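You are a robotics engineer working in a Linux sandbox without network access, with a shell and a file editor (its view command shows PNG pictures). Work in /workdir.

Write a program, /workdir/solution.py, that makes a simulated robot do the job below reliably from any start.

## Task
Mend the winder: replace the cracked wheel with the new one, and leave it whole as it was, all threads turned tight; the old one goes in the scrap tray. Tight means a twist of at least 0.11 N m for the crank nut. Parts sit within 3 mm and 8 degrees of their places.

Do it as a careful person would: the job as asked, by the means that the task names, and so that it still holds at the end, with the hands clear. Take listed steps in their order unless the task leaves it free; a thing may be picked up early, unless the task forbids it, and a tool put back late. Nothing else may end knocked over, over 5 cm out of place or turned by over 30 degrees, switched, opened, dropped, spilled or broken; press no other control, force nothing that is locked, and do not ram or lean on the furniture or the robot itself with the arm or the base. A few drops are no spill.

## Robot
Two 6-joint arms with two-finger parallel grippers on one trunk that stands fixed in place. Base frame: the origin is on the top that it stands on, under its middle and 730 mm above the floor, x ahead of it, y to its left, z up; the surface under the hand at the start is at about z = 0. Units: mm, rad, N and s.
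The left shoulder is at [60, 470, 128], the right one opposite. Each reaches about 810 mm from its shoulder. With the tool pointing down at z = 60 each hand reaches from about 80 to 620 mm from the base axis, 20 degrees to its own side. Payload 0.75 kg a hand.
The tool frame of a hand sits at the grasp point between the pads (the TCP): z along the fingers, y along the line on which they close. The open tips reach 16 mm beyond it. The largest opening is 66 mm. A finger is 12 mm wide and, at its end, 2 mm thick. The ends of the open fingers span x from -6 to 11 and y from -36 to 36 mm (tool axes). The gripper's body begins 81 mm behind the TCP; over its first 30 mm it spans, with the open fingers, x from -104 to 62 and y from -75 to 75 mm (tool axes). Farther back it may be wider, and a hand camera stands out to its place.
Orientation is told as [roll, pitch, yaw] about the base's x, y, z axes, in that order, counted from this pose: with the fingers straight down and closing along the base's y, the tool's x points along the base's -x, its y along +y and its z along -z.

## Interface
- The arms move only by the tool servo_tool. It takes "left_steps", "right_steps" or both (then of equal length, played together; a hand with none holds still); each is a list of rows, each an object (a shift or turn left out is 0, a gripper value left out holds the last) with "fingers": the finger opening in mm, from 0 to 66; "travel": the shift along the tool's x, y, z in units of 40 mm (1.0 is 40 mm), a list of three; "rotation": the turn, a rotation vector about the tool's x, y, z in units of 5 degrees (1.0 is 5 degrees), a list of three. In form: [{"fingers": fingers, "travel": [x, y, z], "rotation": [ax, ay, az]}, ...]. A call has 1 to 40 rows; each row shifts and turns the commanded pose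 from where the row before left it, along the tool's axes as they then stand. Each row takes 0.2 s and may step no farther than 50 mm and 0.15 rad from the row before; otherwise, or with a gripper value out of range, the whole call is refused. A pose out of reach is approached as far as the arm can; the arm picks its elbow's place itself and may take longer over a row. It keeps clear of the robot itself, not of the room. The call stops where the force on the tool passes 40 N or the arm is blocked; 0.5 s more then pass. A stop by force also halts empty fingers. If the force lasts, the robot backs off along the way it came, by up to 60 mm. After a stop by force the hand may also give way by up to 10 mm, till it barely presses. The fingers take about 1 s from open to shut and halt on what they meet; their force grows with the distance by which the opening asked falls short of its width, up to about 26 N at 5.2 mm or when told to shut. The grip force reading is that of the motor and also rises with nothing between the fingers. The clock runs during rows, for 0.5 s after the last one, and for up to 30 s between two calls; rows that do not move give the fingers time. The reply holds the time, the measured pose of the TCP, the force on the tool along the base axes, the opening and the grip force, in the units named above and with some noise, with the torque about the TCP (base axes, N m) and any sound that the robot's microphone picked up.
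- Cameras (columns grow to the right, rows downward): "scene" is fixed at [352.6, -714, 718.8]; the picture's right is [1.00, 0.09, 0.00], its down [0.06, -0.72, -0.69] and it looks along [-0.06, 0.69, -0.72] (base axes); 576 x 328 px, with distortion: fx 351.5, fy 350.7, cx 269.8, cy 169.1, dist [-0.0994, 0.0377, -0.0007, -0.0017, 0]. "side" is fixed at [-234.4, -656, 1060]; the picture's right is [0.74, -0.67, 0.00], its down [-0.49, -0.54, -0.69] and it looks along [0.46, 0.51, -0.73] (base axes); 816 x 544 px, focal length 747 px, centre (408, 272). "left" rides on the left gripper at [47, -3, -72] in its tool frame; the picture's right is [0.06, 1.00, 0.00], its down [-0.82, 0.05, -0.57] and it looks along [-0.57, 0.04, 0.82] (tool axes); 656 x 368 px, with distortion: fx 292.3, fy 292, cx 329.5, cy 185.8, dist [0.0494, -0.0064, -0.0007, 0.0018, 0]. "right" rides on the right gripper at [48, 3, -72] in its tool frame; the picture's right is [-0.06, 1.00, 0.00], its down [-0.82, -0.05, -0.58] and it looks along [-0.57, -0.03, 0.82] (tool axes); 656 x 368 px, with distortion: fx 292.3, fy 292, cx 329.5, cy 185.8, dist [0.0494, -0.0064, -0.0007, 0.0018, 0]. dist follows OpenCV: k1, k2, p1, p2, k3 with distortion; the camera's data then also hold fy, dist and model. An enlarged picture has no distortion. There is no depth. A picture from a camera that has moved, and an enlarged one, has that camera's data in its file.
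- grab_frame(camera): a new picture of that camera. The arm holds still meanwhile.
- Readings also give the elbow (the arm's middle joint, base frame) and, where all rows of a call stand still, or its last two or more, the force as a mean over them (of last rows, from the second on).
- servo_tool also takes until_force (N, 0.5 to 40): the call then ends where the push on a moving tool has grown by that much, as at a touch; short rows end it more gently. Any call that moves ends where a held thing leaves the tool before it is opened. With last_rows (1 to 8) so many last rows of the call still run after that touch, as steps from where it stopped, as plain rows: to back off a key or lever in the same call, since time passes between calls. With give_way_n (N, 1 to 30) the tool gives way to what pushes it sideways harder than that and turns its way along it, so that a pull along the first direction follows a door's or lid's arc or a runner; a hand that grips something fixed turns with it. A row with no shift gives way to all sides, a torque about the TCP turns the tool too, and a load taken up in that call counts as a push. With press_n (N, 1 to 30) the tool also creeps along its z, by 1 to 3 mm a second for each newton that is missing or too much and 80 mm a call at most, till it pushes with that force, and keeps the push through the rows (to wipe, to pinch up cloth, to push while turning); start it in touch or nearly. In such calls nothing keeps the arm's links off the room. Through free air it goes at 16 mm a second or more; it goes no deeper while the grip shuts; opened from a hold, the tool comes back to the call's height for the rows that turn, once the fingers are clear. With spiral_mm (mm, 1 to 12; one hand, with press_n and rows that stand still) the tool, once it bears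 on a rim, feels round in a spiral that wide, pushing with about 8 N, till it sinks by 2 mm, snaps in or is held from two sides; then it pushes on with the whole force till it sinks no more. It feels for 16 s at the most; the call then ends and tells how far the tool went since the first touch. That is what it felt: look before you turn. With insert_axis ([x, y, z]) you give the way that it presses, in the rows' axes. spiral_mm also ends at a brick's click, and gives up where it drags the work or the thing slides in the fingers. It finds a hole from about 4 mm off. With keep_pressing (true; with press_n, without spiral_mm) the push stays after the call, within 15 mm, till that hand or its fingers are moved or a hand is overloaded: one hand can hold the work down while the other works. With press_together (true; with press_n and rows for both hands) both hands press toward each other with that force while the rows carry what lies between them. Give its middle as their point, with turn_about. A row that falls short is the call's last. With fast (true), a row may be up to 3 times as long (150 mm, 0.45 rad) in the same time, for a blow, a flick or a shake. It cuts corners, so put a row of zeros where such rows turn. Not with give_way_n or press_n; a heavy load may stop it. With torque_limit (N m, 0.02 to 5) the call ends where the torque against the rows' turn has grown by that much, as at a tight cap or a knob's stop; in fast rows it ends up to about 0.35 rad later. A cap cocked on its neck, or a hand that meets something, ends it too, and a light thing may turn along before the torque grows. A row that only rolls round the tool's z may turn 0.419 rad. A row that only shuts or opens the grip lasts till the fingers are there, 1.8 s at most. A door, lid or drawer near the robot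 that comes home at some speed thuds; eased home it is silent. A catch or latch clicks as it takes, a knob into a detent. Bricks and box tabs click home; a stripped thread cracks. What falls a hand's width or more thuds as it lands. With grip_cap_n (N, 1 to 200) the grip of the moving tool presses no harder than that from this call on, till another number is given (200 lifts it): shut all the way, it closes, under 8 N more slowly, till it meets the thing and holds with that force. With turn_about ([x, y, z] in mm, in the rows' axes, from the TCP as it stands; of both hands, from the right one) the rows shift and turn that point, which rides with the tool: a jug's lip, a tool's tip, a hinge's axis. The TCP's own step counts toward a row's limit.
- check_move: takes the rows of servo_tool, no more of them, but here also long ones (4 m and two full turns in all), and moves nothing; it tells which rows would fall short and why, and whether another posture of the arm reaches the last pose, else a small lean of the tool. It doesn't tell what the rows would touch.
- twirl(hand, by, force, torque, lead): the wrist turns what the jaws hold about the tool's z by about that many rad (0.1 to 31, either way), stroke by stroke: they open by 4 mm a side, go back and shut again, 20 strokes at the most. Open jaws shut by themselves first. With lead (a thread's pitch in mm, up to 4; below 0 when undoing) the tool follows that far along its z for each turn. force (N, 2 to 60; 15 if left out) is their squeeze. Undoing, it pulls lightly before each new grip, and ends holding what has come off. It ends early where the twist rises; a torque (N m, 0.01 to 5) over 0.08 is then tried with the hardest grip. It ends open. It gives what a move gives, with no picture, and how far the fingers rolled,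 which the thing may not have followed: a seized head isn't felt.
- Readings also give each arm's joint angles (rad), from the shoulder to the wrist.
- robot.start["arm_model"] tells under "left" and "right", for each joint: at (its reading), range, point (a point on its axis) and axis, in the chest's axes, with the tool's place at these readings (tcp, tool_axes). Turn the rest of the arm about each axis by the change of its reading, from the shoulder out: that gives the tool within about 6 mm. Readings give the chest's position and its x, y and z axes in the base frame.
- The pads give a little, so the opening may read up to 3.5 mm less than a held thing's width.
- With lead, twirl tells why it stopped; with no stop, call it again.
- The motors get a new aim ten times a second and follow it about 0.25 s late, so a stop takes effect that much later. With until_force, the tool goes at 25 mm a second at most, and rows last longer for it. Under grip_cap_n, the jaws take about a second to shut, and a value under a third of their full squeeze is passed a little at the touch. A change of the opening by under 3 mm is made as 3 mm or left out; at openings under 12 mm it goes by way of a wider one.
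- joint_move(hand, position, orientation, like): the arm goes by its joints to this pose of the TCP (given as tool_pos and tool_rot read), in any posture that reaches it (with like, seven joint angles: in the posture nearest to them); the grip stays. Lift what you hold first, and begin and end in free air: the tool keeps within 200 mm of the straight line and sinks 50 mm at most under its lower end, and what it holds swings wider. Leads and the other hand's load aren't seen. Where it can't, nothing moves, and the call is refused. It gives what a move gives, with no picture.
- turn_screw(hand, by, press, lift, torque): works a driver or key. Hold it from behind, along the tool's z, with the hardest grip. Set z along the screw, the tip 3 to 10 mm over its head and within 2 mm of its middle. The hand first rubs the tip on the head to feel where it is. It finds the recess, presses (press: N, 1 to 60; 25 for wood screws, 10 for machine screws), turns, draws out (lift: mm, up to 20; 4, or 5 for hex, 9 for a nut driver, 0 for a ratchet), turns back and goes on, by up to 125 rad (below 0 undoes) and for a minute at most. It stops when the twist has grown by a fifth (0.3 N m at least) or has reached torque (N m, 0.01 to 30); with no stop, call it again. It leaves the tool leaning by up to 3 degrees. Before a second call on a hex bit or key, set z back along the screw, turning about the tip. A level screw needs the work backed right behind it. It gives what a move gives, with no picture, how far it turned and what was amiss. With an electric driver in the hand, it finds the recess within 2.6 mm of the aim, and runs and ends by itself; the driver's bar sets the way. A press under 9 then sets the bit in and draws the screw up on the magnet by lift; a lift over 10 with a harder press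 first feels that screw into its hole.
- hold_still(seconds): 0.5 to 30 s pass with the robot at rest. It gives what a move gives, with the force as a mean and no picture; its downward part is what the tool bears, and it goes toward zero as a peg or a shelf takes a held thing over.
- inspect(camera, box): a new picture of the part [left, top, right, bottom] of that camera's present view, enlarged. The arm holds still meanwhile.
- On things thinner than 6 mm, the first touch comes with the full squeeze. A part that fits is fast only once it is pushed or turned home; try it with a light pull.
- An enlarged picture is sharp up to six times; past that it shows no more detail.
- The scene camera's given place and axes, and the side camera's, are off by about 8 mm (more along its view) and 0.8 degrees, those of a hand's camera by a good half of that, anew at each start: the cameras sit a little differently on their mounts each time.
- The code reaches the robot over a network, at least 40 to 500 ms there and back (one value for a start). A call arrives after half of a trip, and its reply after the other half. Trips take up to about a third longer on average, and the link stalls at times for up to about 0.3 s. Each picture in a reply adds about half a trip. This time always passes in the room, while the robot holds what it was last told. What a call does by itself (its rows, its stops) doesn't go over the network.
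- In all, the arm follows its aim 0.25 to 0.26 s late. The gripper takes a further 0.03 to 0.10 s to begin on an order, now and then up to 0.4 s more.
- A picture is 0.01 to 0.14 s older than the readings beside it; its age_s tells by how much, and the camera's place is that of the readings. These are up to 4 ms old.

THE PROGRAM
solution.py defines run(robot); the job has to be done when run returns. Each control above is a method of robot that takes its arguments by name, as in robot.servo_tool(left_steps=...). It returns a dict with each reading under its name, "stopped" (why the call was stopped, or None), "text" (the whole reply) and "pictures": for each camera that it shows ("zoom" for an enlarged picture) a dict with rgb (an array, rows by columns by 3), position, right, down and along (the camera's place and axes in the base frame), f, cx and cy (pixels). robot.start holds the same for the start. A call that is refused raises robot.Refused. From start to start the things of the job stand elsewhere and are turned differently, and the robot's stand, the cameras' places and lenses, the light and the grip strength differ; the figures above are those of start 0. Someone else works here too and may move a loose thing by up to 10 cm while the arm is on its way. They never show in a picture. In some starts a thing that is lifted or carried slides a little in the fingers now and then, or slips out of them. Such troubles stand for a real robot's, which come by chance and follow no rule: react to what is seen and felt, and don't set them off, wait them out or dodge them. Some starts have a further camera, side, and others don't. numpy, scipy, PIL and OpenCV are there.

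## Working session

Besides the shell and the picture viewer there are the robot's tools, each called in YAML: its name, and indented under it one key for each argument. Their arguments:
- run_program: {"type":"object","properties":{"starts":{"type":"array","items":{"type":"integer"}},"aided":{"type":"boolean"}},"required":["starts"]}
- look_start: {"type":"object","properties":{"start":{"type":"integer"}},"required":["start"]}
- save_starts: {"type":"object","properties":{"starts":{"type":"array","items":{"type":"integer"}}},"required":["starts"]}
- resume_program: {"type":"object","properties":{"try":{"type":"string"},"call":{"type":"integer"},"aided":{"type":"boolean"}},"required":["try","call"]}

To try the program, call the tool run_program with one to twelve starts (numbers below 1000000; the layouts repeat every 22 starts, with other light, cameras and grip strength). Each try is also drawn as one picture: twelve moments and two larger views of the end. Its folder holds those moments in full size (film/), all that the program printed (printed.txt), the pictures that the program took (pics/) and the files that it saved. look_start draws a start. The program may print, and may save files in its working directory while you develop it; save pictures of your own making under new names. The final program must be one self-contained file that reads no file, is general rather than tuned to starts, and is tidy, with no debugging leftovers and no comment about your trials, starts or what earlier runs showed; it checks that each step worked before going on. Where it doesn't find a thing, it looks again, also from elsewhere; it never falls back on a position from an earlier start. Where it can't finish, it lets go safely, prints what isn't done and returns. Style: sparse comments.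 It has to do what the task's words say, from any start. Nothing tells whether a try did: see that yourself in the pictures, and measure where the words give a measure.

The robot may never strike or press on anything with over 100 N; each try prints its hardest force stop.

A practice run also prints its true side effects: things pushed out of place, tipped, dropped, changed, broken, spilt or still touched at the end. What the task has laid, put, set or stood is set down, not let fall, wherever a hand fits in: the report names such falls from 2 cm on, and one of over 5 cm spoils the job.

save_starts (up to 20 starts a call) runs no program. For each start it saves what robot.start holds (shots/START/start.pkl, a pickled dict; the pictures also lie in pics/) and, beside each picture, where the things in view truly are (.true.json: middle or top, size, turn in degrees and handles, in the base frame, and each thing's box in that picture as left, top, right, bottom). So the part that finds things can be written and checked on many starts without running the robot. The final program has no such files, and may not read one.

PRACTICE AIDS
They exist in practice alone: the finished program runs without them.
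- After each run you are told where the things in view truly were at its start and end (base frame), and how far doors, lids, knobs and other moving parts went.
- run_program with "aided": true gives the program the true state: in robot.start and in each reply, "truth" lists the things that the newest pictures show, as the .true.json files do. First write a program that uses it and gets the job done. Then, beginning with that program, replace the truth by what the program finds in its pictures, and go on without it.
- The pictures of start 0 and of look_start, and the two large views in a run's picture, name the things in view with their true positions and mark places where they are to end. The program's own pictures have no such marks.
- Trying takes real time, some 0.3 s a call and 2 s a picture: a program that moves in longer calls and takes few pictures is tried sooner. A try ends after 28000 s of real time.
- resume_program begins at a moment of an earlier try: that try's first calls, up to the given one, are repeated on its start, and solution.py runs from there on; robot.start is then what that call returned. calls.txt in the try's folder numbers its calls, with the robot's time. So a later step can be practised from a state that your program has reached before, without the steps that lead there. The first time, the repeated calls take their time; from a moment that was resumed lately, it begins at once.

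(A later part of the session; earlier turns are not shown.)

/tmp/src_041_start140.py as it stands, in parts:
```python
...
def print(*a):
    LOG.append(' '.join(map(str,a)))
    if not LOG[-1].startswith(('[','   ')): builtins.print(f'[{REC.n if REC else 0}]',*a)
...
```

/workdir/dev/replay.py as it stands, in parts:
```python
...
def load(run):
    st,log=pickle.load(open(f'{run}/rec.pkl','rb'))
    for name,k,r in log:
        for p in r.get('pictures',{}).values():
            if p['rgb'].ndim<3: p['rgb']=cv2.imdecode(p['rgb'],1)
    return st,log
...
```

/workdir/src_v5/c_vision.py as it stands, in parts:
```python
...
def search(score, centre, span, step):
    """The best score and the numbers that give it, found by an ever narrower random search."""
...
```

run_program:
  starts: [187,188,189,190,191,192,193,194,195,196,197,198]

```text
start 187: the program ran to its end; ended at 471 s after 290 calls; force stops 0; side effects: none; picture: runs/047_start187/film.png
truly, at the start (base frame, mm): new wheel middle [328.0, 247.0, 27.0], turned 178.0 degrees; crank middle [322.0, 62.0, 84.0], turned 90.0 degrees; crank nut middle [322.0, 40.0, 76.0], turned -90.0 degrees; cracked wheel middle [322.0, 40.0, 49.0], turned -90.0 degrees; scrap tray top [322.0, -260.0, 12.0], turned -90.0 degrees; winder base middle [322.0, -10.0, 87.0], turned -90.0 degrees; scrap tray middle [322.0, -260.0, 23.0], turned -90.0 degrees; parts board middle [322.0, -10.0, 4.0], turned -90.0 degrees; winder leaflet middle [576.0, -42.0, 133.0], turned -86.0 degrees
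truly, at the end (base frame, mm): new wheel middle [319.0, 43.0, 49.0], turned -178.0 degrees; crank middle [318.0, 65.0, 84.0], turned 92.0 degrees; crank nut middle [319.0, 43.0, 76.0], turned -165.0 degrees; cracked wheel middle [318.0, -257.0, 31.0], turned -87.0 degrees; scrap tray top [322.0, -260.0, 12.0], turned -90.0 degrees; scrap tray middle [322.0, -260.0, 23.0], turned -90.0 degrees; winder base middle [320.0, -7.0, 87.0], turned -89.0 degrees; thread reel middle [227.0, -590.0, 21.0], turned -90.0 degrees; parts board middle [322.0, -10.0, 4.0], turned -90.0 degrees
[290] The winder is mended.

start 188: the program ran to its end; ended at 558 s after 311 calls; force stops 0; side effects: none; picture: runs/047_start188/film.png
truly, at the start (base frame, mm): new wheel middle [376.0, 267.0, 27.0], turned 132.0 degrees; crank middle [372.0, 112.0, 84.0], turned 90.0 degrees; crank nut middle [372.0, 90.0, 76.0], turned -90.0 degrees; cracked wheel middle [372.0, 90.0, 49.0], turned -90.0 degrees; scrap tray top [372.0, -210.0, 12.0], turned -90.0 degrees; winder base middle [372.0, 40.0, 87.0], turned -90.0 degrees; parts board middle [372.0, 40.0, 4.0], turned -90.0 degrees; scrap tray middle [372.0, -210.0, 23.0], turned -90.0 degrees; winder leaflet middle [618.0, 52.0, 133.0], turned -89.0 degrees
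truly, at the end (base frame, mm): new wheel middle [369.0, 92.0, 49.0], turned -179.0 degrees; crank middle [368.0, 115.0, 84.0], turned 91.0 degrees; crank nut middle [369.0, 92.0, 76.0], turned 157.0 degrees; cracked wheel middle [368.0, -207.0, 31.0], turned -131.0 degrees; scrap tray top [372.0, -210.0, 12.0], turned -90.0 degrees; scrap tray middle [372.0, -210.0, 23.0], turned -90.0 degrees; thread reel middle [277.0, -540.0, 21.0], turned -90.0 degrees; parts board middle [372.0, 40.0, 4.0], turned -90.0 degrees; winder base middle [370.0, 42.0, 87.0], turned -89.0 degrees
[311] The winder is mended.

start 189: the program ran to its end; ended at 652 s after 332 calls; force stops 0; side effects: none; picture: runs/047_start189/film.png
truly, at the start (base frame, mm): new wheel middle [423.0, 361.0, 27.0], turned 55.0 degrees; crank middle [372.0, 162.0, 84.0], turned 90.0 degrees; crank nut middle [372.0, 140.0, 76.0], turned -90.0 degrees; cracked wheel middle [372.0, 140.0, 49.0], turned -90.0 degrees; scrap tray top [372.0, -160.0, 12.0], turned -90.0 degrees; thread reel middle [277.0, -490.0, 21.0], turned -90.0 degrees; winder base middle [372.0, 90.0, 87.0], turned -90.0 degrees; parts board middle [372.0, 90.0, 4.0], turned -90.0 degrees; scrap tray middle [372.0, -160.0, 23.0], turned -90.0 degrees; winder leaflet middle [627.0, 80.0, 133.0], turned -91.0 degrees
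truly, at the end (base frame, mm): new wheel middle [368.0, 142.0, 49.0], turned -178.0 degrees; crank middle [367.0, 165.0, 84.0], turned 92.0 degrees; crank nut middle [368.0, 143.0, 76.0], turned -153.0 degrees; cracked wheel middle [370.0, -157.0, 31.0], turned 45.0 degrees; scrap tray top [372.0, -160.0, 12.0], turned -90.0 degrees; thread reel middle [277.0, -490.0, 21.0], turned -90.0 degrees; scrap tray middle [372.0, -160.0, 23.0], turned -90.0 degrees; winder base middle [369.0, 93.0, 87.0], turned -89.0 degrees; parts board middle [372.0, 90.0, 4.0], turned -90.0 degrees
[91] Could not take the cracked wheel off at this go: the cracked wheel slipped out of the fingers.
[332] The winder is mended.

start 190: the program ran to its end; ended at 535 s after 288 calls; force stops 0; side effects: none; picture: runs/047_start190/film.png
truly, at the start (base frame, mm): new wheel middle [334.0, 318.0, 27.0], turned 135.0 degrees; crank middle [372.0, 162.0, 84.0], turned 90.0 degrees; crank nut middle [372.0, 140.0, 76.0], turned -90.0 degrees; cracked wheel middle [372.0, 140.0, 49.0], turned -90.0 degrees; scrap tray top [372.0, -160.0, 12.0], turned -90.0 degrees; winder base middle [372.0, 90.0, 87.0], turned -90.0 degrees; scrap tray middle [372.0, -160.0, 23.0], turned -90.0 degrees; parts board middle [372.0, 90.0, 4.0], turned -90.0 degrees; winder leaflet middle [604.0, 135.0, 133.0], turned -88.0 degrees
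truly, at the end (base frame, mm): new wheel middle [369.0, 142.0, 49.0], turned 91.0 degrees; crank middle [368.0, 165.0, 84.0], turned 91.0 degrees; crank nut middle [369.0, 142.0, 76.0], turned -164.0 degrees; cracked wheel middle [375.0, -160.0, 31.0], turned -134.0 degrees; scrap tray top [372.0, -160.0, 12.0], turned -90.0 degrees; thread reel middle [277.0, -490.0, 21.0], turned -90.0 degrees; scrap tray middle [372.0, -160.0, 23.0], turned -90.0 degrees; winder base middle [369.0, 92.0, 87.0], turned -89.0 degrees; parts board middle [372.0, 90.0, 4.0], turned -90.0 degrees
[288] The winder is mended.

start 191: the program ran to its end; ended at 620 s after 392 calls; force stops 0; side effects: none; picture: runs/047_start191/film.png
truly, at the start (base frame, mm): new wheel middle [348.0, 177.0, 27.0], turned 17.0 degrees; crank middle [372.0, 12.0, 84.0], turned 90.0 degrees; crank nut middle [372.0, -10.0, 76.0], turned -90.0 degrees; cracked wheel middle [372.0, -10.0, 49.0], turned -90.0 degrees; scrap tray top [372.0, -310.0, 12.0], turned -90.0 degrees; winder base middle [372.0, -60.0, 87.0], turned -90.0 degrees; parts board middle [372.0, -60.0, 4.0], turned -90.0 degrees; scrap tray middle [372.0, -310.0, 23.0], turned -90.0 degrees; winder leaflet middle [630.0, -53.0, 133.0], turned -88.0 degrees
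truly, at the end (base frame, mm): new wheel middle [374.0, -7.0, 49.0], turned 91.0 degrees; crank middle [374.0, 15.0, 84.0], turned 91.0 degrees; crank nut middle [374.0, -7.0, 76.0], turned 175.0 degrees; cracked wheel middle [380.0, -307.0, 31.0], turned -86.0 degrees; scrap tray top [372.0, -310.0, 12.0], turned -90.0 degrees; scrap tray middle [372.0, -310.0, 23.0], turned -90.0 degrees; winder base middle [374.0, -57.0, 87.0], turned -91.0 degrees; parts board middle [372.0, -60.0, 4.0], turned -90.0 degrees; thread reel middle [277.0, -640.0, 21.0], turned -90.0 degrees
[121] Could not take the cracked wheel off at this go: the cracked wheel does not keep still.
[142] Could not take the cracked wheel off at this go: the cracked wheel does not keep still.
[163] Could not take the cracked wheel off at this go: the cracked wheel does not keep still.
[273] Could not start the nut on its thread at this go: the nut is askew in the fingers.
[392] The winder is mended.

start 192: the program ran to its end; ended at 520 s after 292 calls; force stops 0; side effects: none; picture: runs/047_start192/film.png
truly, at the start (base frame, mm): new wheel middle [381.0, 214.0, 27.0], turned -112.0 degrees; crank middle [322.0, 62.0, 84.0], turned 90.0 degrees; crank nut middle [322.0, 40.0, 76.0], turned -90.0 degrees; cracked wheel middle [322.0, 40.0, 49.0], turned -90.0 degrees; scrap tray top [322.0, -260.0, 12.0], turned -90.0 degrees; winder base middle [322.0, -10.0, 87.0], turned -90.0 degrees; scrap tray middle [322.0, -260.0, 23.0], turned -90.0 degrees; parts board middle [322.0, -10.0, 4.0], turned -90.0 degrees; winder leaflet middle [586.0, -14.0, 133.0], turned -91.0 degrees
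truly, at the end (base frame, mm): new wheel middle [322.0, 40.0, 49.0], turned -90.0 degrees; crank middle [321.0, 63.0, 84.0], turned 90.0 degrees; crank nut middle [322.0, 41.0, 76.0], turned 154.0 degrees; cracked wheel middle [321.0, -259.0, 31.0], turned 75.0 degrees; scrap tray top [322.0, -260.0, 12.0], turned -90.0 degrees; scrap tray middle [322.0, -260.0, 23.0], turned -90.0 degrees; thread reel middle [227.0, -590.0, 21.0], turned -90.0 degrees; winder base middle [322.0, -9.0, 87.0], turned -90.0 degrees; parts board middle [322.0, -10.0, 4.0], turned -90.0 degrees
[292] The winder is mended.

start 193: the program ran to its end; ended at 661 s after 338 calls; force stops 0; side effects: none; picture: runs/047_start193/film.png
truly, at the start (base frame, mm): new wheel middle [408.0, 163.0, 27.0], turned -175.0 degrees; crank middle [322.0, 12.0, 84.0], turned 90.0 degrees; crank nut middle [322.0, -10.0, 76.0], turned -90.0 degrees; cracked wheel middle [322.0, -10.0, 49.0], turned -90.0 degrees; scrap tray top [322.0, -310.0, 12.0], turned -90.0 degrees; scrap tray middle [322.0, -310.0, 23.0], turned -90.0 degrees; winder base middle [322.0, -60.0, 87.0], turned -90.0 degrees; parts board middle [322.0, -60.0, 4.0], turned -90.0 degrees; winder leaflet middle [589.0, -60.0, 133.0], turned -90.0 degrees
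truly, at the end (base frame, mm): new wheel middle [317.0, -15.0, 49.0], turned -177.0 degrees; crank middle [316.0, 8.0, 84.0], turned 93.0 degrees; crank nut middle [317.0, -14.0, 76.0], turned 44.0 degrees; cracked wheel middle [329.0, -310.0, 31.0], turned -82.0 degrees; scrap tray top [322.0, -311.0, 12.0], turned -90.0 degrees; scrap tray middle [322.0, -311.0, 23.0], turned -90.0 degrees; winder base middle [318.0, -64.0, 87.0], turned -88.0 degrees; parts board middle [322.0, -61.0, 4.0], turned -90.0 degrees; thread reel middle [227.0, -640.0, 21.0], turned -90.0 degrees
[338] The winder is mended.

start 194: the program ran to its end; ended at 582 s after 289 calls; force stops 0; side effects: none; picture: runs/047_start194/film.png
truly, at the start (base frame, mm): new wheel middle [366.0, 304.0, 27.0], turned -147.0 degrees; crank middle [322.0, 62.0, 84.0], turned 90.0 degrees; crank nut middle [322.0, 40.0, 76.0], turned -90.0 degrees; cracked wheel middle [322.0, 40.0, 49.0], turned -90.0 degrees; scrap tray top [322.0, -260.0, 12.0], turned -90.0 degrees; winder base middle [322.0, -10.0, 87.0], turned -90.0 degrees; parts board middle [322.0, -10.0, 4.0], turned -90.0 degrees; scrap tray middle [322.0, -260.0, 23.0], turned -90.0 degrees; winder leaflet middle [565.0, -47.0, 133.0], turned -91.0 degrees
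truly, at the end (base frame, mm): new wheel middle [320.0, 41.0, 49.0], turned -89.0 degrees; crank middle [320.0, 64.0, 84.0], turned 91.0 degrees; crank nut middle [320.0, 42.0, 76.0], turned -119.0 degrees; cracked wheel middle [322.0, -261.0, 31.0], turned 76.0 degrees; scrap tray top [322.0, -260.0, 12.0], turned -90.0 degrees; scrap tray middle [322.0, -260.0, 23.0], turned -90.0 degrees; thread reel middle [227.0, -590.0, 21.0], turned -90.0 degrees; winder base middle [321.0, -8.0, 87.0], turned -90.0 degrees; parts board middle [322.0, -10.0, 4.0], turned -90.0 degrees
[289] The winder is mended.

start 195: the program ran to its end; ended at 578 s after 310 calls; force stops 0; side effects: none; picture: runs/047_start195/film.png
truly, at the start (base frame, mm): new wheel middle [443.0, 328.0, 27.0], turned 21.0 degrees; crank middle [372.0, 162.0, 84.0], turned 90.0 degrees; crank nut middle [372.0, 140.0, 76.0], turned -90.0 degrees; cracked wheel middle [372.0, 140.0, 49.0], turned -90.0 degrees; scrap tray top [372.0, -160.0, 12.0], turned -90.0 degrees; winder base middle [372.0, 90.0, 87.0], turned -90.0 degrees; scrap tray middle [372.0, -160.0, 23.0], turned -90.0 degrees; parts board middle [372.0, 90.0, 4.0], turned -90.0 degrees; winder leaflet middle [632.0, 131.0, 133.0], turned -92.0 degrees
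truly, at the end (base frame, mm): new wheel middle [371.0, 140.0, 49.0], turned 0.0 degrees; crank middle [371.0, 163.0, 84.0], turned 90.0 degrees; crank nut middle [371.0, 140.0, 76.0], turned -165.0 degrees; cracked wheel middle [373.0, -156.0, 31.0], turned -74.0 degrees; scrap tray top [372.0, -160.0, 12.0], turned -90.0 degrees; thread reel middle [277.0, -490.0, 21.0], turned -90.0 degrees; scrap tray middle [372.0, -160.0, 23.0], turned -90.0 degrees; parts board middle [372.0, 90.0, 4.0], turned -90.0 degrees; winder base middle [371.0, 90.0, 87.0], turned -90.0 degrees
[142] Could not fit the new wheel at this go: the new wheel slipped out of the fingers.
[310] The winder is mended.

start 196: the program ran to its end; ended at 487 s after 291 calls; force stops 0; side effects: none; picture: runs/047_start196/film.png
truly, at the start (base frame, mm): new wheel middle [383.0, 332.0, 27.0], turned -24.0 degrees; crank middle [322.0, 112.0, 84.0], turned 90.0 degrees; crank nut middle [322.0, 90.0, 76.0], turned -90.0 degrees; cracked wheel middle [322.0, 90.0, 49.0], turned -90.0 degrees; scrap tray top [322.0, -210.0, 12.0], turned -90.0 degrees; winder base middle [322.0, 40.0, 87.0], turned -90.0 degrees; scrap tray middle [322.0, -210.0, 23.0], turned -90.0 degrees; parts board middle [322.0, 40.0, 4.0], turned -90.0 degrees; winder leaflet middle [565.0, 13.0, 133.0], turned -91.0 degrees
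truly, at the end (base frame, mm): new wheel middle [322.0, 90.0, 49.0], turned 90.0 degrees; crank middle [321.0, 113.0, 84.0], turned 90.0 degrees; crank nut middle [322.0, 90.0, 76.0], turned 175.0 degrees; cracked wheel middle [326.0, -206.0, 31.0], turned -108.0 degrees; scrap tray top [322.0, -210.0, 12.0], turned -90.0 degrees; scrap tray middle [322.0, -210.0, 23.0], turned -90.0 degrees; thread reel middle [227.0, -540.0, 21.0], turned -90.0 degrees; parts board middle [322.0, 40.0, 4.0], turned -90.0 degrees; winder base middle [322.0, 40.0, 87.0], turned -90.0 degrees
[291] The winder is mended.

start 197: the program ran to its end; ended at 566 s after 331 calls; force stops 0; side effects: none; picture: runs/047_start197/film.png
truly, at the start (base frame, mm): new wheel middle [379.0, 295.0, 27.0], turned -39.0 degrees; crank middle [372.0, 112.0, 84.0], turned 90.0 degrees; crank nut middle [372.0, 90.0, 76.0], turned -90.0 degrees; cracked wheel middle [372.0, 90.0, 49.0], turned -90.0 degrees; scrap tray top [372.0, -210.0, 12.0], turned -90.0 degrees; winder base middle [372.0, 40.0, 87.0], turned -90.0 degrees; parts board middle [372.0, 40.0, 4.0], turned -90.0 degrees; scrap tray middle [372.0, -210.0, 23.0], turned -90.0 degrees; winder leaflet middle [610.0, 92.0, 133.0], turned -91.0 degrees
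truly, at the end (base frame, mm): new wheel middle [371.0, 91.0, 49.0], turned 1.0 degrees; crank middle [370.0, 113.0, 84.0], turned 91.0 degrees; crank nut middle [371.0, 91.0, 76.0], turned -112.0 degrees; cracked wheel middle [373.0, -209.0, 31.0], turned -130.0 degrees; scrap tray top [372.0, -210.0, 12.0], turned -90.0 degrees; scrap tray middle [372.0, -210.0, 23.0], turned -90.0 degrees; thread reel middle [277.0, -540.0, 21.0], turned -90.0 degrees; parts board middle [372.0, 40.0, 4.0], turned -90.0 degrees; winder base middle [371.0, 41.0, 87.0], turned -90.0 degrees
[55] Could not take the nut off at this go: the nut slipped out of the fingers.
[101] Could not take the cracked wheel off at this go: the cracked wheel slipped out of the fingers.
[331] The winder is mended.

start 198: the program ran to its end; ended at 611 s after 355 calls; force stops 0; side effects: none; picture: runs/047_start198/film.png
truly, at the start (base frame, mm): new wheel middle [375.0, 227.0, 27.0], turned 173.0 degrees; crank middle [372.0, 12.0, 84.0], turned 90.0 degrees; crank nut middle [372.0, -10.0, 76.0], turned -90.0 degrees; cracked wheel middle [372.0, -10.0, 49.0], turned -90.0 degrees; scrap tray top [372.0, -310.0, 12.0], turned -90.0 degrees; winder base middle [372.0, -60.0, 87.0], turned -90.0 degrees; parts board middle [372.0, -60.0, 4.0], turned -90.0 degrees; scrap tray middle [372.0, -310.0, 23.0], turned -90.0 degrees; winder leaflet middle [632.0, -41.0, 133.0], turned -89.0 degrees
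truly, at the end (base frame, mm): new wheel middle [371.0, -12.0, 49.0], turned -179.0 degrees; crank middle [370.0, 11.0, 84.0], turned 91.0 degrees; crank nut middle [371.0, -11.0, 76.0], turned 104.0 degrees; cracked wheel middle [378.0, -308.0, 31.0], turned -88.0 degrees; scrap tray top [372.0, -310.0, 12.0], turned -90.0 degrees; scrap tray middle [372.0, -310.0, 23.0], turned -90.0 degrees; winder base middle [371.0, -61.0, 87.0], turned -90.0 degrees; parts board middle [372.0, -60.0, 4.0], turned -90.0 degrees; thread reel middle [277.0, -640.0, 21.0], turned -90.0 degrees
[121] Could not take the cracked wheel off at this go: the cracked wheel does not keep still.
[355] The winder is mended.
```

```bash
cd /workdir; sed -n '/take the cracked wheel off/,/put the cracked wheel/p' runs/047_start198/log.txt | cut -c1-190 | head -70
```

```text
[102 196s] ===== take the cracked wheel off
[106 206s] candidates [[0.33, 375.0, -312.5, 0.0], [0.28, 375.0, -290.0, 0.0], [0.26, 397.5, -312.5, 0.0]]
[109 213s] see cracked wheel: n 97 share 0.90 d [ 0.7 -1.2  0.6] [-0.  -0.6 -0.1] sd [0.2 0.1 0.2] [0.3 0.2 5.8]
[109 213s]     cracked wheel [377.9 -12.1  30.5] yaw 0.1 tip [-0.6  0. ] | tool [363.9 -11.7 106.5] yaw -0.0 tip [-16.6   0. ]
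[112 219s] see cracked wheel: n 88 share 0.85 d [-0.3  0.2 -0.1] [-1.   0.6 -0.1] sd [0.1 0.2 0.2] [0.4 0.3 5.8]
[112 219s]     cracked wheel [377.8 -11.9  30.5] yaw 0.1 tip [-0.  1.] | tool [375.9 -18.8 108.1] yaw 75.2 tip [-1.8 -7.4]
[115 225s] see cracked wheel: n 99 share 0.90 d [ 0.5 -0.6 -0.2] [ 1.1 -0.6  0. ] sd [0.2 0.1 0.2] [0.3 0.2 5.8]
[115 225s]     cracked wheel [378.1 -12.4  30.3] yaw 0.1 tip [-0.7 -0.1] | tool [364.2 -11.5 105.7] yaw 0.5 tip [-16.4   0.1]
[118 231s] see cracked wheel: n 92 share 0.88 d [-0.6  1.   0.1] [-1.   0.6 -0. ] sd [0.1 0.2 0.2] [0.4 0.3 5.8]
[118 231s]     cracked wheel [377.7 -11.6  30.4] yaw 0.0 tip [-0.  1.] | tool [376.7 -18.5 110. ] yaw 74.9 tip [-2.2 -7.8]
[121 237s] see cracked wheel: n 100 share 0.89 d [ 0.5 -0.9 -0.1] [ 1.  -0.7 -0.1] sd [0.2 0.1 0.2] [0.3 0.2 5.8]
[121 237s]     cracked wheel [378.1 -12.3  30.4] yaw -0.0 tip [-0.7 -0. ] | tool [365.5 -10.6 110.9] yaw -0.1 tip [-16.6  -0.3]
Could not take the cracked wheel off at this go: the cracked wheel does not keep still.
[121 237s] ===== let go
[122 239s] ===== check on the winder
[125 245s] candidates [[1.54, 379.88, -8.56, 0.0], [1.41, 379.88, -108.56, -3.14], [1.38, 377.38, 13.94, 0.0]]
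[125 245s] see winder: n 210 share 0.99 d [ 1.5 -1.5  0. ] [ 0.  -0.  -0.3] sd [0.2 0.2 0.3] [0.1 0.2 0.1]
[125 245s]     winder [378.7 -12.5   0. ] yaw -0.1 tip [0. 0.] | tool [ 376.9 -147.   221.3] yaw 90.0 tip [-0.   0.2]
[125 245s] ===== take the cracked wheel off
[127 248s] candidates [[0.32, 375.0, -310.0, 0.0], [0.27, 375.0, -287.5, 0.0], [0.24, 397.5, -310.0, 0.0]]
[130 254s] see cracked wheel: n 95 share 0.87 d [-0.2  0.2  0.6] [ 1.   0.3 -0. ] sd [0.2 0.1 0.2] [0.2 0.3 5.8]
[130 254s]     cracked wheel [378.6 -12.4  30.5] yaw -0.1 tip [ 0.3 -1. ] | tool [366.6 -14.  108.2] yaw 0.0 tip [-16.9   0.3]
[133 260s] see cracked wheel: n 86 share 0.86 d [-1.2  0.7  0.2] [-2.5  0.7  0. ] sd [0.1 0.2 0.2] [0.3 0.3 5.8]
[133 260s]     cracked wheel [377.7 -11.9  30.7] yaw -0.1 tip [0.9 1.6] | tool [375.9 -18.2 107.5] yaw 74.7 tip [-1.6 -7.6]
[136 266s] see cracked wheel: n 103 share 0.88 d [ 0.6 -0.2 -0.6] [ 1.1 -1.2 -0.1] sd [0.2 0.1 0.2] [0.3 0.3 5.8]
[136 266s]     cracked wheel [378.1 -12.1  30.2] yaw -0.2 tip [-0.3  0.4] | tool [364.6 -15.  106.8] yaw 15.2 tip [-16.2  -4.1]
[137 268s] settled in 1 [1.2 0.1 0.5] [ 3.  0. -1.]
[138 270s] settled in 1 [-0.5  0.5  0.3] [-0. -1. -3.]
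[138 270s] pick [-0.44 -0.47  0.42 -0.    0.   -0.  ]
[140 275s] ===== put the cracked wheel in the tray
```

```bash
cd /workdir && sed -n '/===== start the nut/,/===== tighten/p' runs/047_start191/log.txt | cut -c1-190 | head -50
```

```text
[258 416s] ===== start the nut on its thread
[262 426s]    guess 0 [ 215.5 -150.9    0. ] yaw -175.2 tip [0. 0.] 77 0.8
[262 426s]    guess 2 [ 215.5 -150.9    0. ] yaw 4.8 tip [0. 0.] 30 0.3
[262 426s] see nut: n 76 share 0.79 d [-0.4  0.6  1.1] [-0.1  0.  -0. ] sd [0.1 0.1 0.3] [0.4 0.3 5.8]
[262 426s]     nut [ 215.8 -151.5    0.3] yaw -175.2 tip [0. 0.] | tool [ 212.9 -148.4   67.2] yaw 95.0 tip [0.  0.4]
[262 426s] roughness [2. 2.] [0.05 0.26 0.96]
[264 430s] settled in 2 [-0.2 -0.3  0.5] [ 0.  1. -1.]
[266 432s] settled in 2 [-0.6  0.2  0.1] [ 3.  4. -1.]
[266 432s] pick [ 0.2  -0.54  0.12  0.    0.   -0.  ]
[270 440s] see winder: n 73 share 1.00 d [-2.  -0.6 -1.2] [-0.2  0.2  0.2] sd [0.1 0.3 0.2] [0.3 0.2 0.4]
[270 440s]     winder [363.4  -6.4  -0. ] yaw 0.2 tip [-0. -0.] | tool [343.   -5.7 120.1] yaw 89.9 tip [-0.5 -0.8]
[273 443s] see held nut: n 55 share 0.72 d [ 0.   0.7 -3.1] [5.4 0.  0. ] sd [0.1 0.4 0.4] [0.6 0.4 0.1]
[273 443s]     grip [ 0.1  0.6 22.7] yaw -90.0 tip [0.4 5.6]
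Could not start the nut on its thread at this go: the nut is askew in the fingers.
[273 443s] ===== let go
[276 450s] see held nut: n 63 share 0.82 d [-0.   0.2  0.1] [ 0.5  0.  -0. ] sd [0.1 0.3 0.3] [0.5 0.4 1.7]
[276 450s]     grip [ 0.1  0.6 22.6] yaw -90.0 tip [0.3 6.1]
[277 451s] settled in 1 [-0.1 -1.6 -2. ] [-4.  1. -5.]
[278 453s] set down [ 215.1 -147.8    0.3] yaw -83.5 tip [-0.1 -0.2] -1.5 0.3 5.6
[281 457s] ===== check on the winder
[284 464s] candidates [[1.69, 363.43, -3.91, 0.0], [1.43, 363.43, 18.59, 0.0], [1.3, 385.93, 6.09, -0.17]]
[284 464s] see winder: n 263 share 0.98 d [ 1.   0.1 -0.4] [ 0.  -0.1 -0. ] sd [0.1 0.3 0.3] [0.1 0.1 0.1]
[284 464s]     winder [363.8  -6.5  -0. ] yaw 0.2 tip [-0. -0.] | tool [ 362.7 -141.1  219.7] yaw 90.0 tip [ 0.2 -0.2]
[284 464s] ===== start the nut on its thread
[287 468s]    guess 0 [ 215.1 -147.8    0. ] yaw -83.5 tip [0. 0.] 63 0.66
[287 468s]    guess 2 [ 215.1 -147.8    0. ] yaw 96.5 tip [0. 0.] 29 0.29
[287 468s] see nut: n 63 share 0.66 d [-0.5  0.1  1. ] [0. 0. 0.] sd [0.1 0.1 0.3] [0.3 0.3 5.8]
[287 468s]     nut [ 215.  -147.5    0.5] yaw -83.5 tip [0. 0.] | tool [ 215.5 -148.2   69.3] yaw 96.2 tip [-0.2 -0. ]
[287 468s] roughness [2. 1.] [ 0.29 -0.03  0.96]
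[288 471s] settled in 1 [ 0.1 -0.6 -2.1] [ 1. -1.  0.]
[290 473s] settled in 2 [ 0.3 -0.  -0.9] [ 7. -5. -0.]
[290 473s] pick [-0.14  0.23 -0.85 -0.01  0.01 -0.  ]
[294 480s] see winder: n 74 share 1.00 d [-0.6 -0.4 -0.2] [-0.   0.1  0.1] sd [0.1 0.3 0.2] [0.2 0.2 0.4]
[294 480s]     winder [363.6  -6.7  -0. ] yaw 0.4 tip [-0. -0.] | tool [342.3  -7.1 121. ] yaw 90.5 tip [-0.5 -0.8]
[297 483s] see held nut: n 53 share 0.70 d [ 0.4 -0.1 -0.4] [-0.7 -0.3 -0. ] sd [0.3 0.1 0.4] [0.5 0.7 0.1]
[297 483s]     grip [-0.  -0.  20.8] yaw -180.0 tip [-0.2 -0.3]
[305 491s] settled in 8 [-1.1 -1.4 -1.5] [-5.  1.  3.]
[306 493s] slip [-1.3 -0.7  6.6] yaw 0.1 tip [0.1 0.1] wanted 4.5 [3.5, 4.9, 0.9]
[307 494s] slip [-1.  -1.5  4.7] yaw -0.1 tip [0.1 0.4] wanted 1.6 [2.0, 2.4, 1.0]
[308 496s] slip [-0.6 -1.   4.1] yaw -0.1 tip [0.  0.4] wanted -0.3 [2.3, 2.7, 1.3]
[309 497s] slip [-0.2 -0.8  3.4] yaw -0.2 tip [0.  0.4] wanted -0.9 [1.2, 2.7, 3.5]
[310 498s] slip [-0.4  0.1  2.4] yaw -0.1 tip [0.1 0.1] wanted -1.5 [-2.4, -3.0, -1.0]
[311 499s] slip [-0.  -0.2 -0.3] yaw 0.3 tip [-0.   0.2] wanted -1.5 [-3.2, -4.6, 1.5]
[313 504s] pull 0.1 [-1.0, -2.6, -3.9]
[314 505s] pull 0.0 [-2.2, -2.7, -5.7]
[315 506s] ===== tighten the nut
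```

```bash
cd /workdir && cat > dev/t52.py <<'E'
"""largest forces per run, with step"""
import glob,pickle,sys,re,numpy as np
for d in sorted(sum((glob.glob(f'/workdir/runs/{r}_start*') for r in sys.argv[1:]),[])):
    first,log=pickle.load(open(d+'/rec.pkl','rb'))
    steps=[(int(m[1]),m[2]) for m in (re.match(r'\[(\d+) .*===== (.*)',l) for l in open(d+'/log.txt')) if m]
    out=[];n=0;sounds=[]
    for name,k,r in log:
        if 'refused' in r: continue
        n+=1
        for l in r['text'].split('\n'):
            if re.search('sound|heard|thud|crack|click',l): sounds.append((n,l[:50]))
        if name!='servo_tool': continue
        a='left' if 'left_steps' in k else 'right'
        f=np.array(r[a+'_force']); out.append((np.linalg.norm(f),n,f))
    out.sort(key=lambda x:-x[0])
    st=lambda n:[s for i,s in steps if i<n][-1][:22]
    print(d[-12:],'; '.join(f'{f.tolist()}@{n} {st(n)}' for _,n,f in out[:2]),sounds)
E
python3 dev/t52.py 046 047; grep -n "winder \[" runs/047_start193/log.txt | cut -c1-90
```

```text
046_start175 [-0.1, 1.1, 10.4]@187 fit the crank; [1.7, -0.7, -9.2]@227 start the nut on its t []
046_start176 [-3.1, -3.8, -9.2]@57 take the nut off; [0.0, -0.6, 9.4]@70 take the nut off []
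046_start177 [-4.5, 7.6, 27.7]@86 take the crank off; [-1.3, -1.7, -9.9]@209 start the nut on its t []
046_start178 [-1.6, -0.7, 15.6]@81 take the crank off; [0.9, 0.3, -11.6]@215 start the nut on its t []
046_start179 [-0.6, 3.8, 17.9]@116 get back the part that; [-0.9, 1.0, 12.5]@88 take the crank off []
046_start180 [-0.7, -0.9, 12.8]@127 put the cracked wheel ; [0.6, -2.7, -10.2]@202 start the nut on its t []
046_start181 [-1.3, 2.2, 11.2]@86 take the crank off; [1.4, 0.2, 9.2]@204 start the nut on its t []
046_start182 [-1.0, 0.8, -12.0]@208 start the nut on its t; [-1.1, -0.2, 9.9]@61 take the nut off []
046_start183 [-1.2, 0.7, -10.1]@183 start the nut on its t; [-0.1, 1.8, 7.3]@75 take the crank off []
046_start184 [0.0, -1.5, 16.2]@112 put the cracked wheel ; [0.3, -0.4, -10.2]@208 start the nut on its t []
046_start185 [-1.4, 0.7, -12.9]@230 start the nut on its t; [-0.8, 1.4, 11.0]@169 fit the new wheel []
046_start186 [-2.3, 1.9, -13.9]@184 start the nut on its t; [-5.1, 7.5, -1.5]@185 start the nut on its t []
047_start187 [-0.2, 0.9, 9.6]@163 fit the new wheel; [-0.3, -0.2, 9.6]@66 take the nut off []
047_start188 [-2.0, 1.9, -10.6]@234 start the nut on its t; [-2.4, 3.4, 9.7]@195 fit the crank []
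047_start189 [0.0, 2.6, 12.6]@108 get back the part that; [3.6, -3.7, -8.7]@255 start the nut on its t []
047_start190 [0.0, 0.9, 10.5]@67 take the nut off; [2.4, -2.2, -9.2]@204 start the nut on its t []
047_start191 [-0.1, -2.9, 9.4]@78 take the nut off; [-4.5, -8.1, 0.1]@363 tighten the nut []
047_start192 [0.0, -0.2, -11.0]@215 start the nut on its t; [-1.8, 1.9, 9.4]@68 take the nut off []
047_start193 [-2.1, -5.0, -11.8]@264 start the nut on its t; [-1.1, 2.2, 11.4]@99 take the crank off []
047_start194 [0.2, 1.4, 8.8]@90 take the crank off; [-1.4, 2.3, 7.5]@150 fit the new wheel []
047_start195 [-0.4, 2.2, 11.1]@57 take the nut off; [0.3, 1.2, 10.2]@217 start the nut on its t []
047_start196 [0.8, -1.4, -10.0]@219 start the nut on its t; [0.8, 1.1, 9.0]@170 fit the new wheel []
047_start197 [-2.5, 0.6, 10.8]@119 get back the part that; [0.1, 0.8, -10.3]@238 start the nut on its t []
047_start198 [-0.1, 2.9, 9.8]@100 take the crank off; [-3.1, -4.9, -7.1]@282 start the nut on its t []
9:[8 17s]     winder [319.9 -13.6   0. ] yaw 2.7 tip [0. 0.] | tool [ 319.9 -149.4  211.8]
11:[10 22s]     winder [328.6 -11.6  -0. ] yaw -0.3 tip [ 0. -0.] | tool [292.9 -13.6 154.
14:[13 29s]     winder [327.8 -11.   -0. ] yaw -0.3 tip [ 0. -0.] | tool [330.7  -8.7 134.
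57:[81 178s]     winder [325.  -11.7   0. ] yaw -0.3 tip [-0.  0.] | tool [325.4  29.5 207
59:[83 183s]     winder [324.6 -11.    0. ] yaw -0.3 tip [-0.  0.] | tool [301.8 -11.7 159
61:[86 187s]     winder [324.8 -10.8   0. ] yaw -0.4 tip [-0.  0.] | tool [305.3 -12.4 177
101:[144 316s]     winder [324.4 -12.7   0. ] yaw -0.1 tip [0. 0.] | tool [220.9  -6.4 120
132:[187 384s]     winder [324.3 -11.9   0. ] yaw -0.2 tip [0. 0.] | tool [323.3 -10.9 114
140:[197 404s]     winder [324.1 -12.1   0. ] yaw -0.2 tip [0. 0.] | tool [327.6  24.1 115
175:[244 487s]     winder [326.1 -11.7   0. ] yaw -0.0 tip [0. 0.] | tool [300.6 -10.6 122
238:[335 653s]     winder [322.6 -15.    0. ] yaw 1.4 tip [ 0. -0.] | tool [307.1 -12.2 18
```

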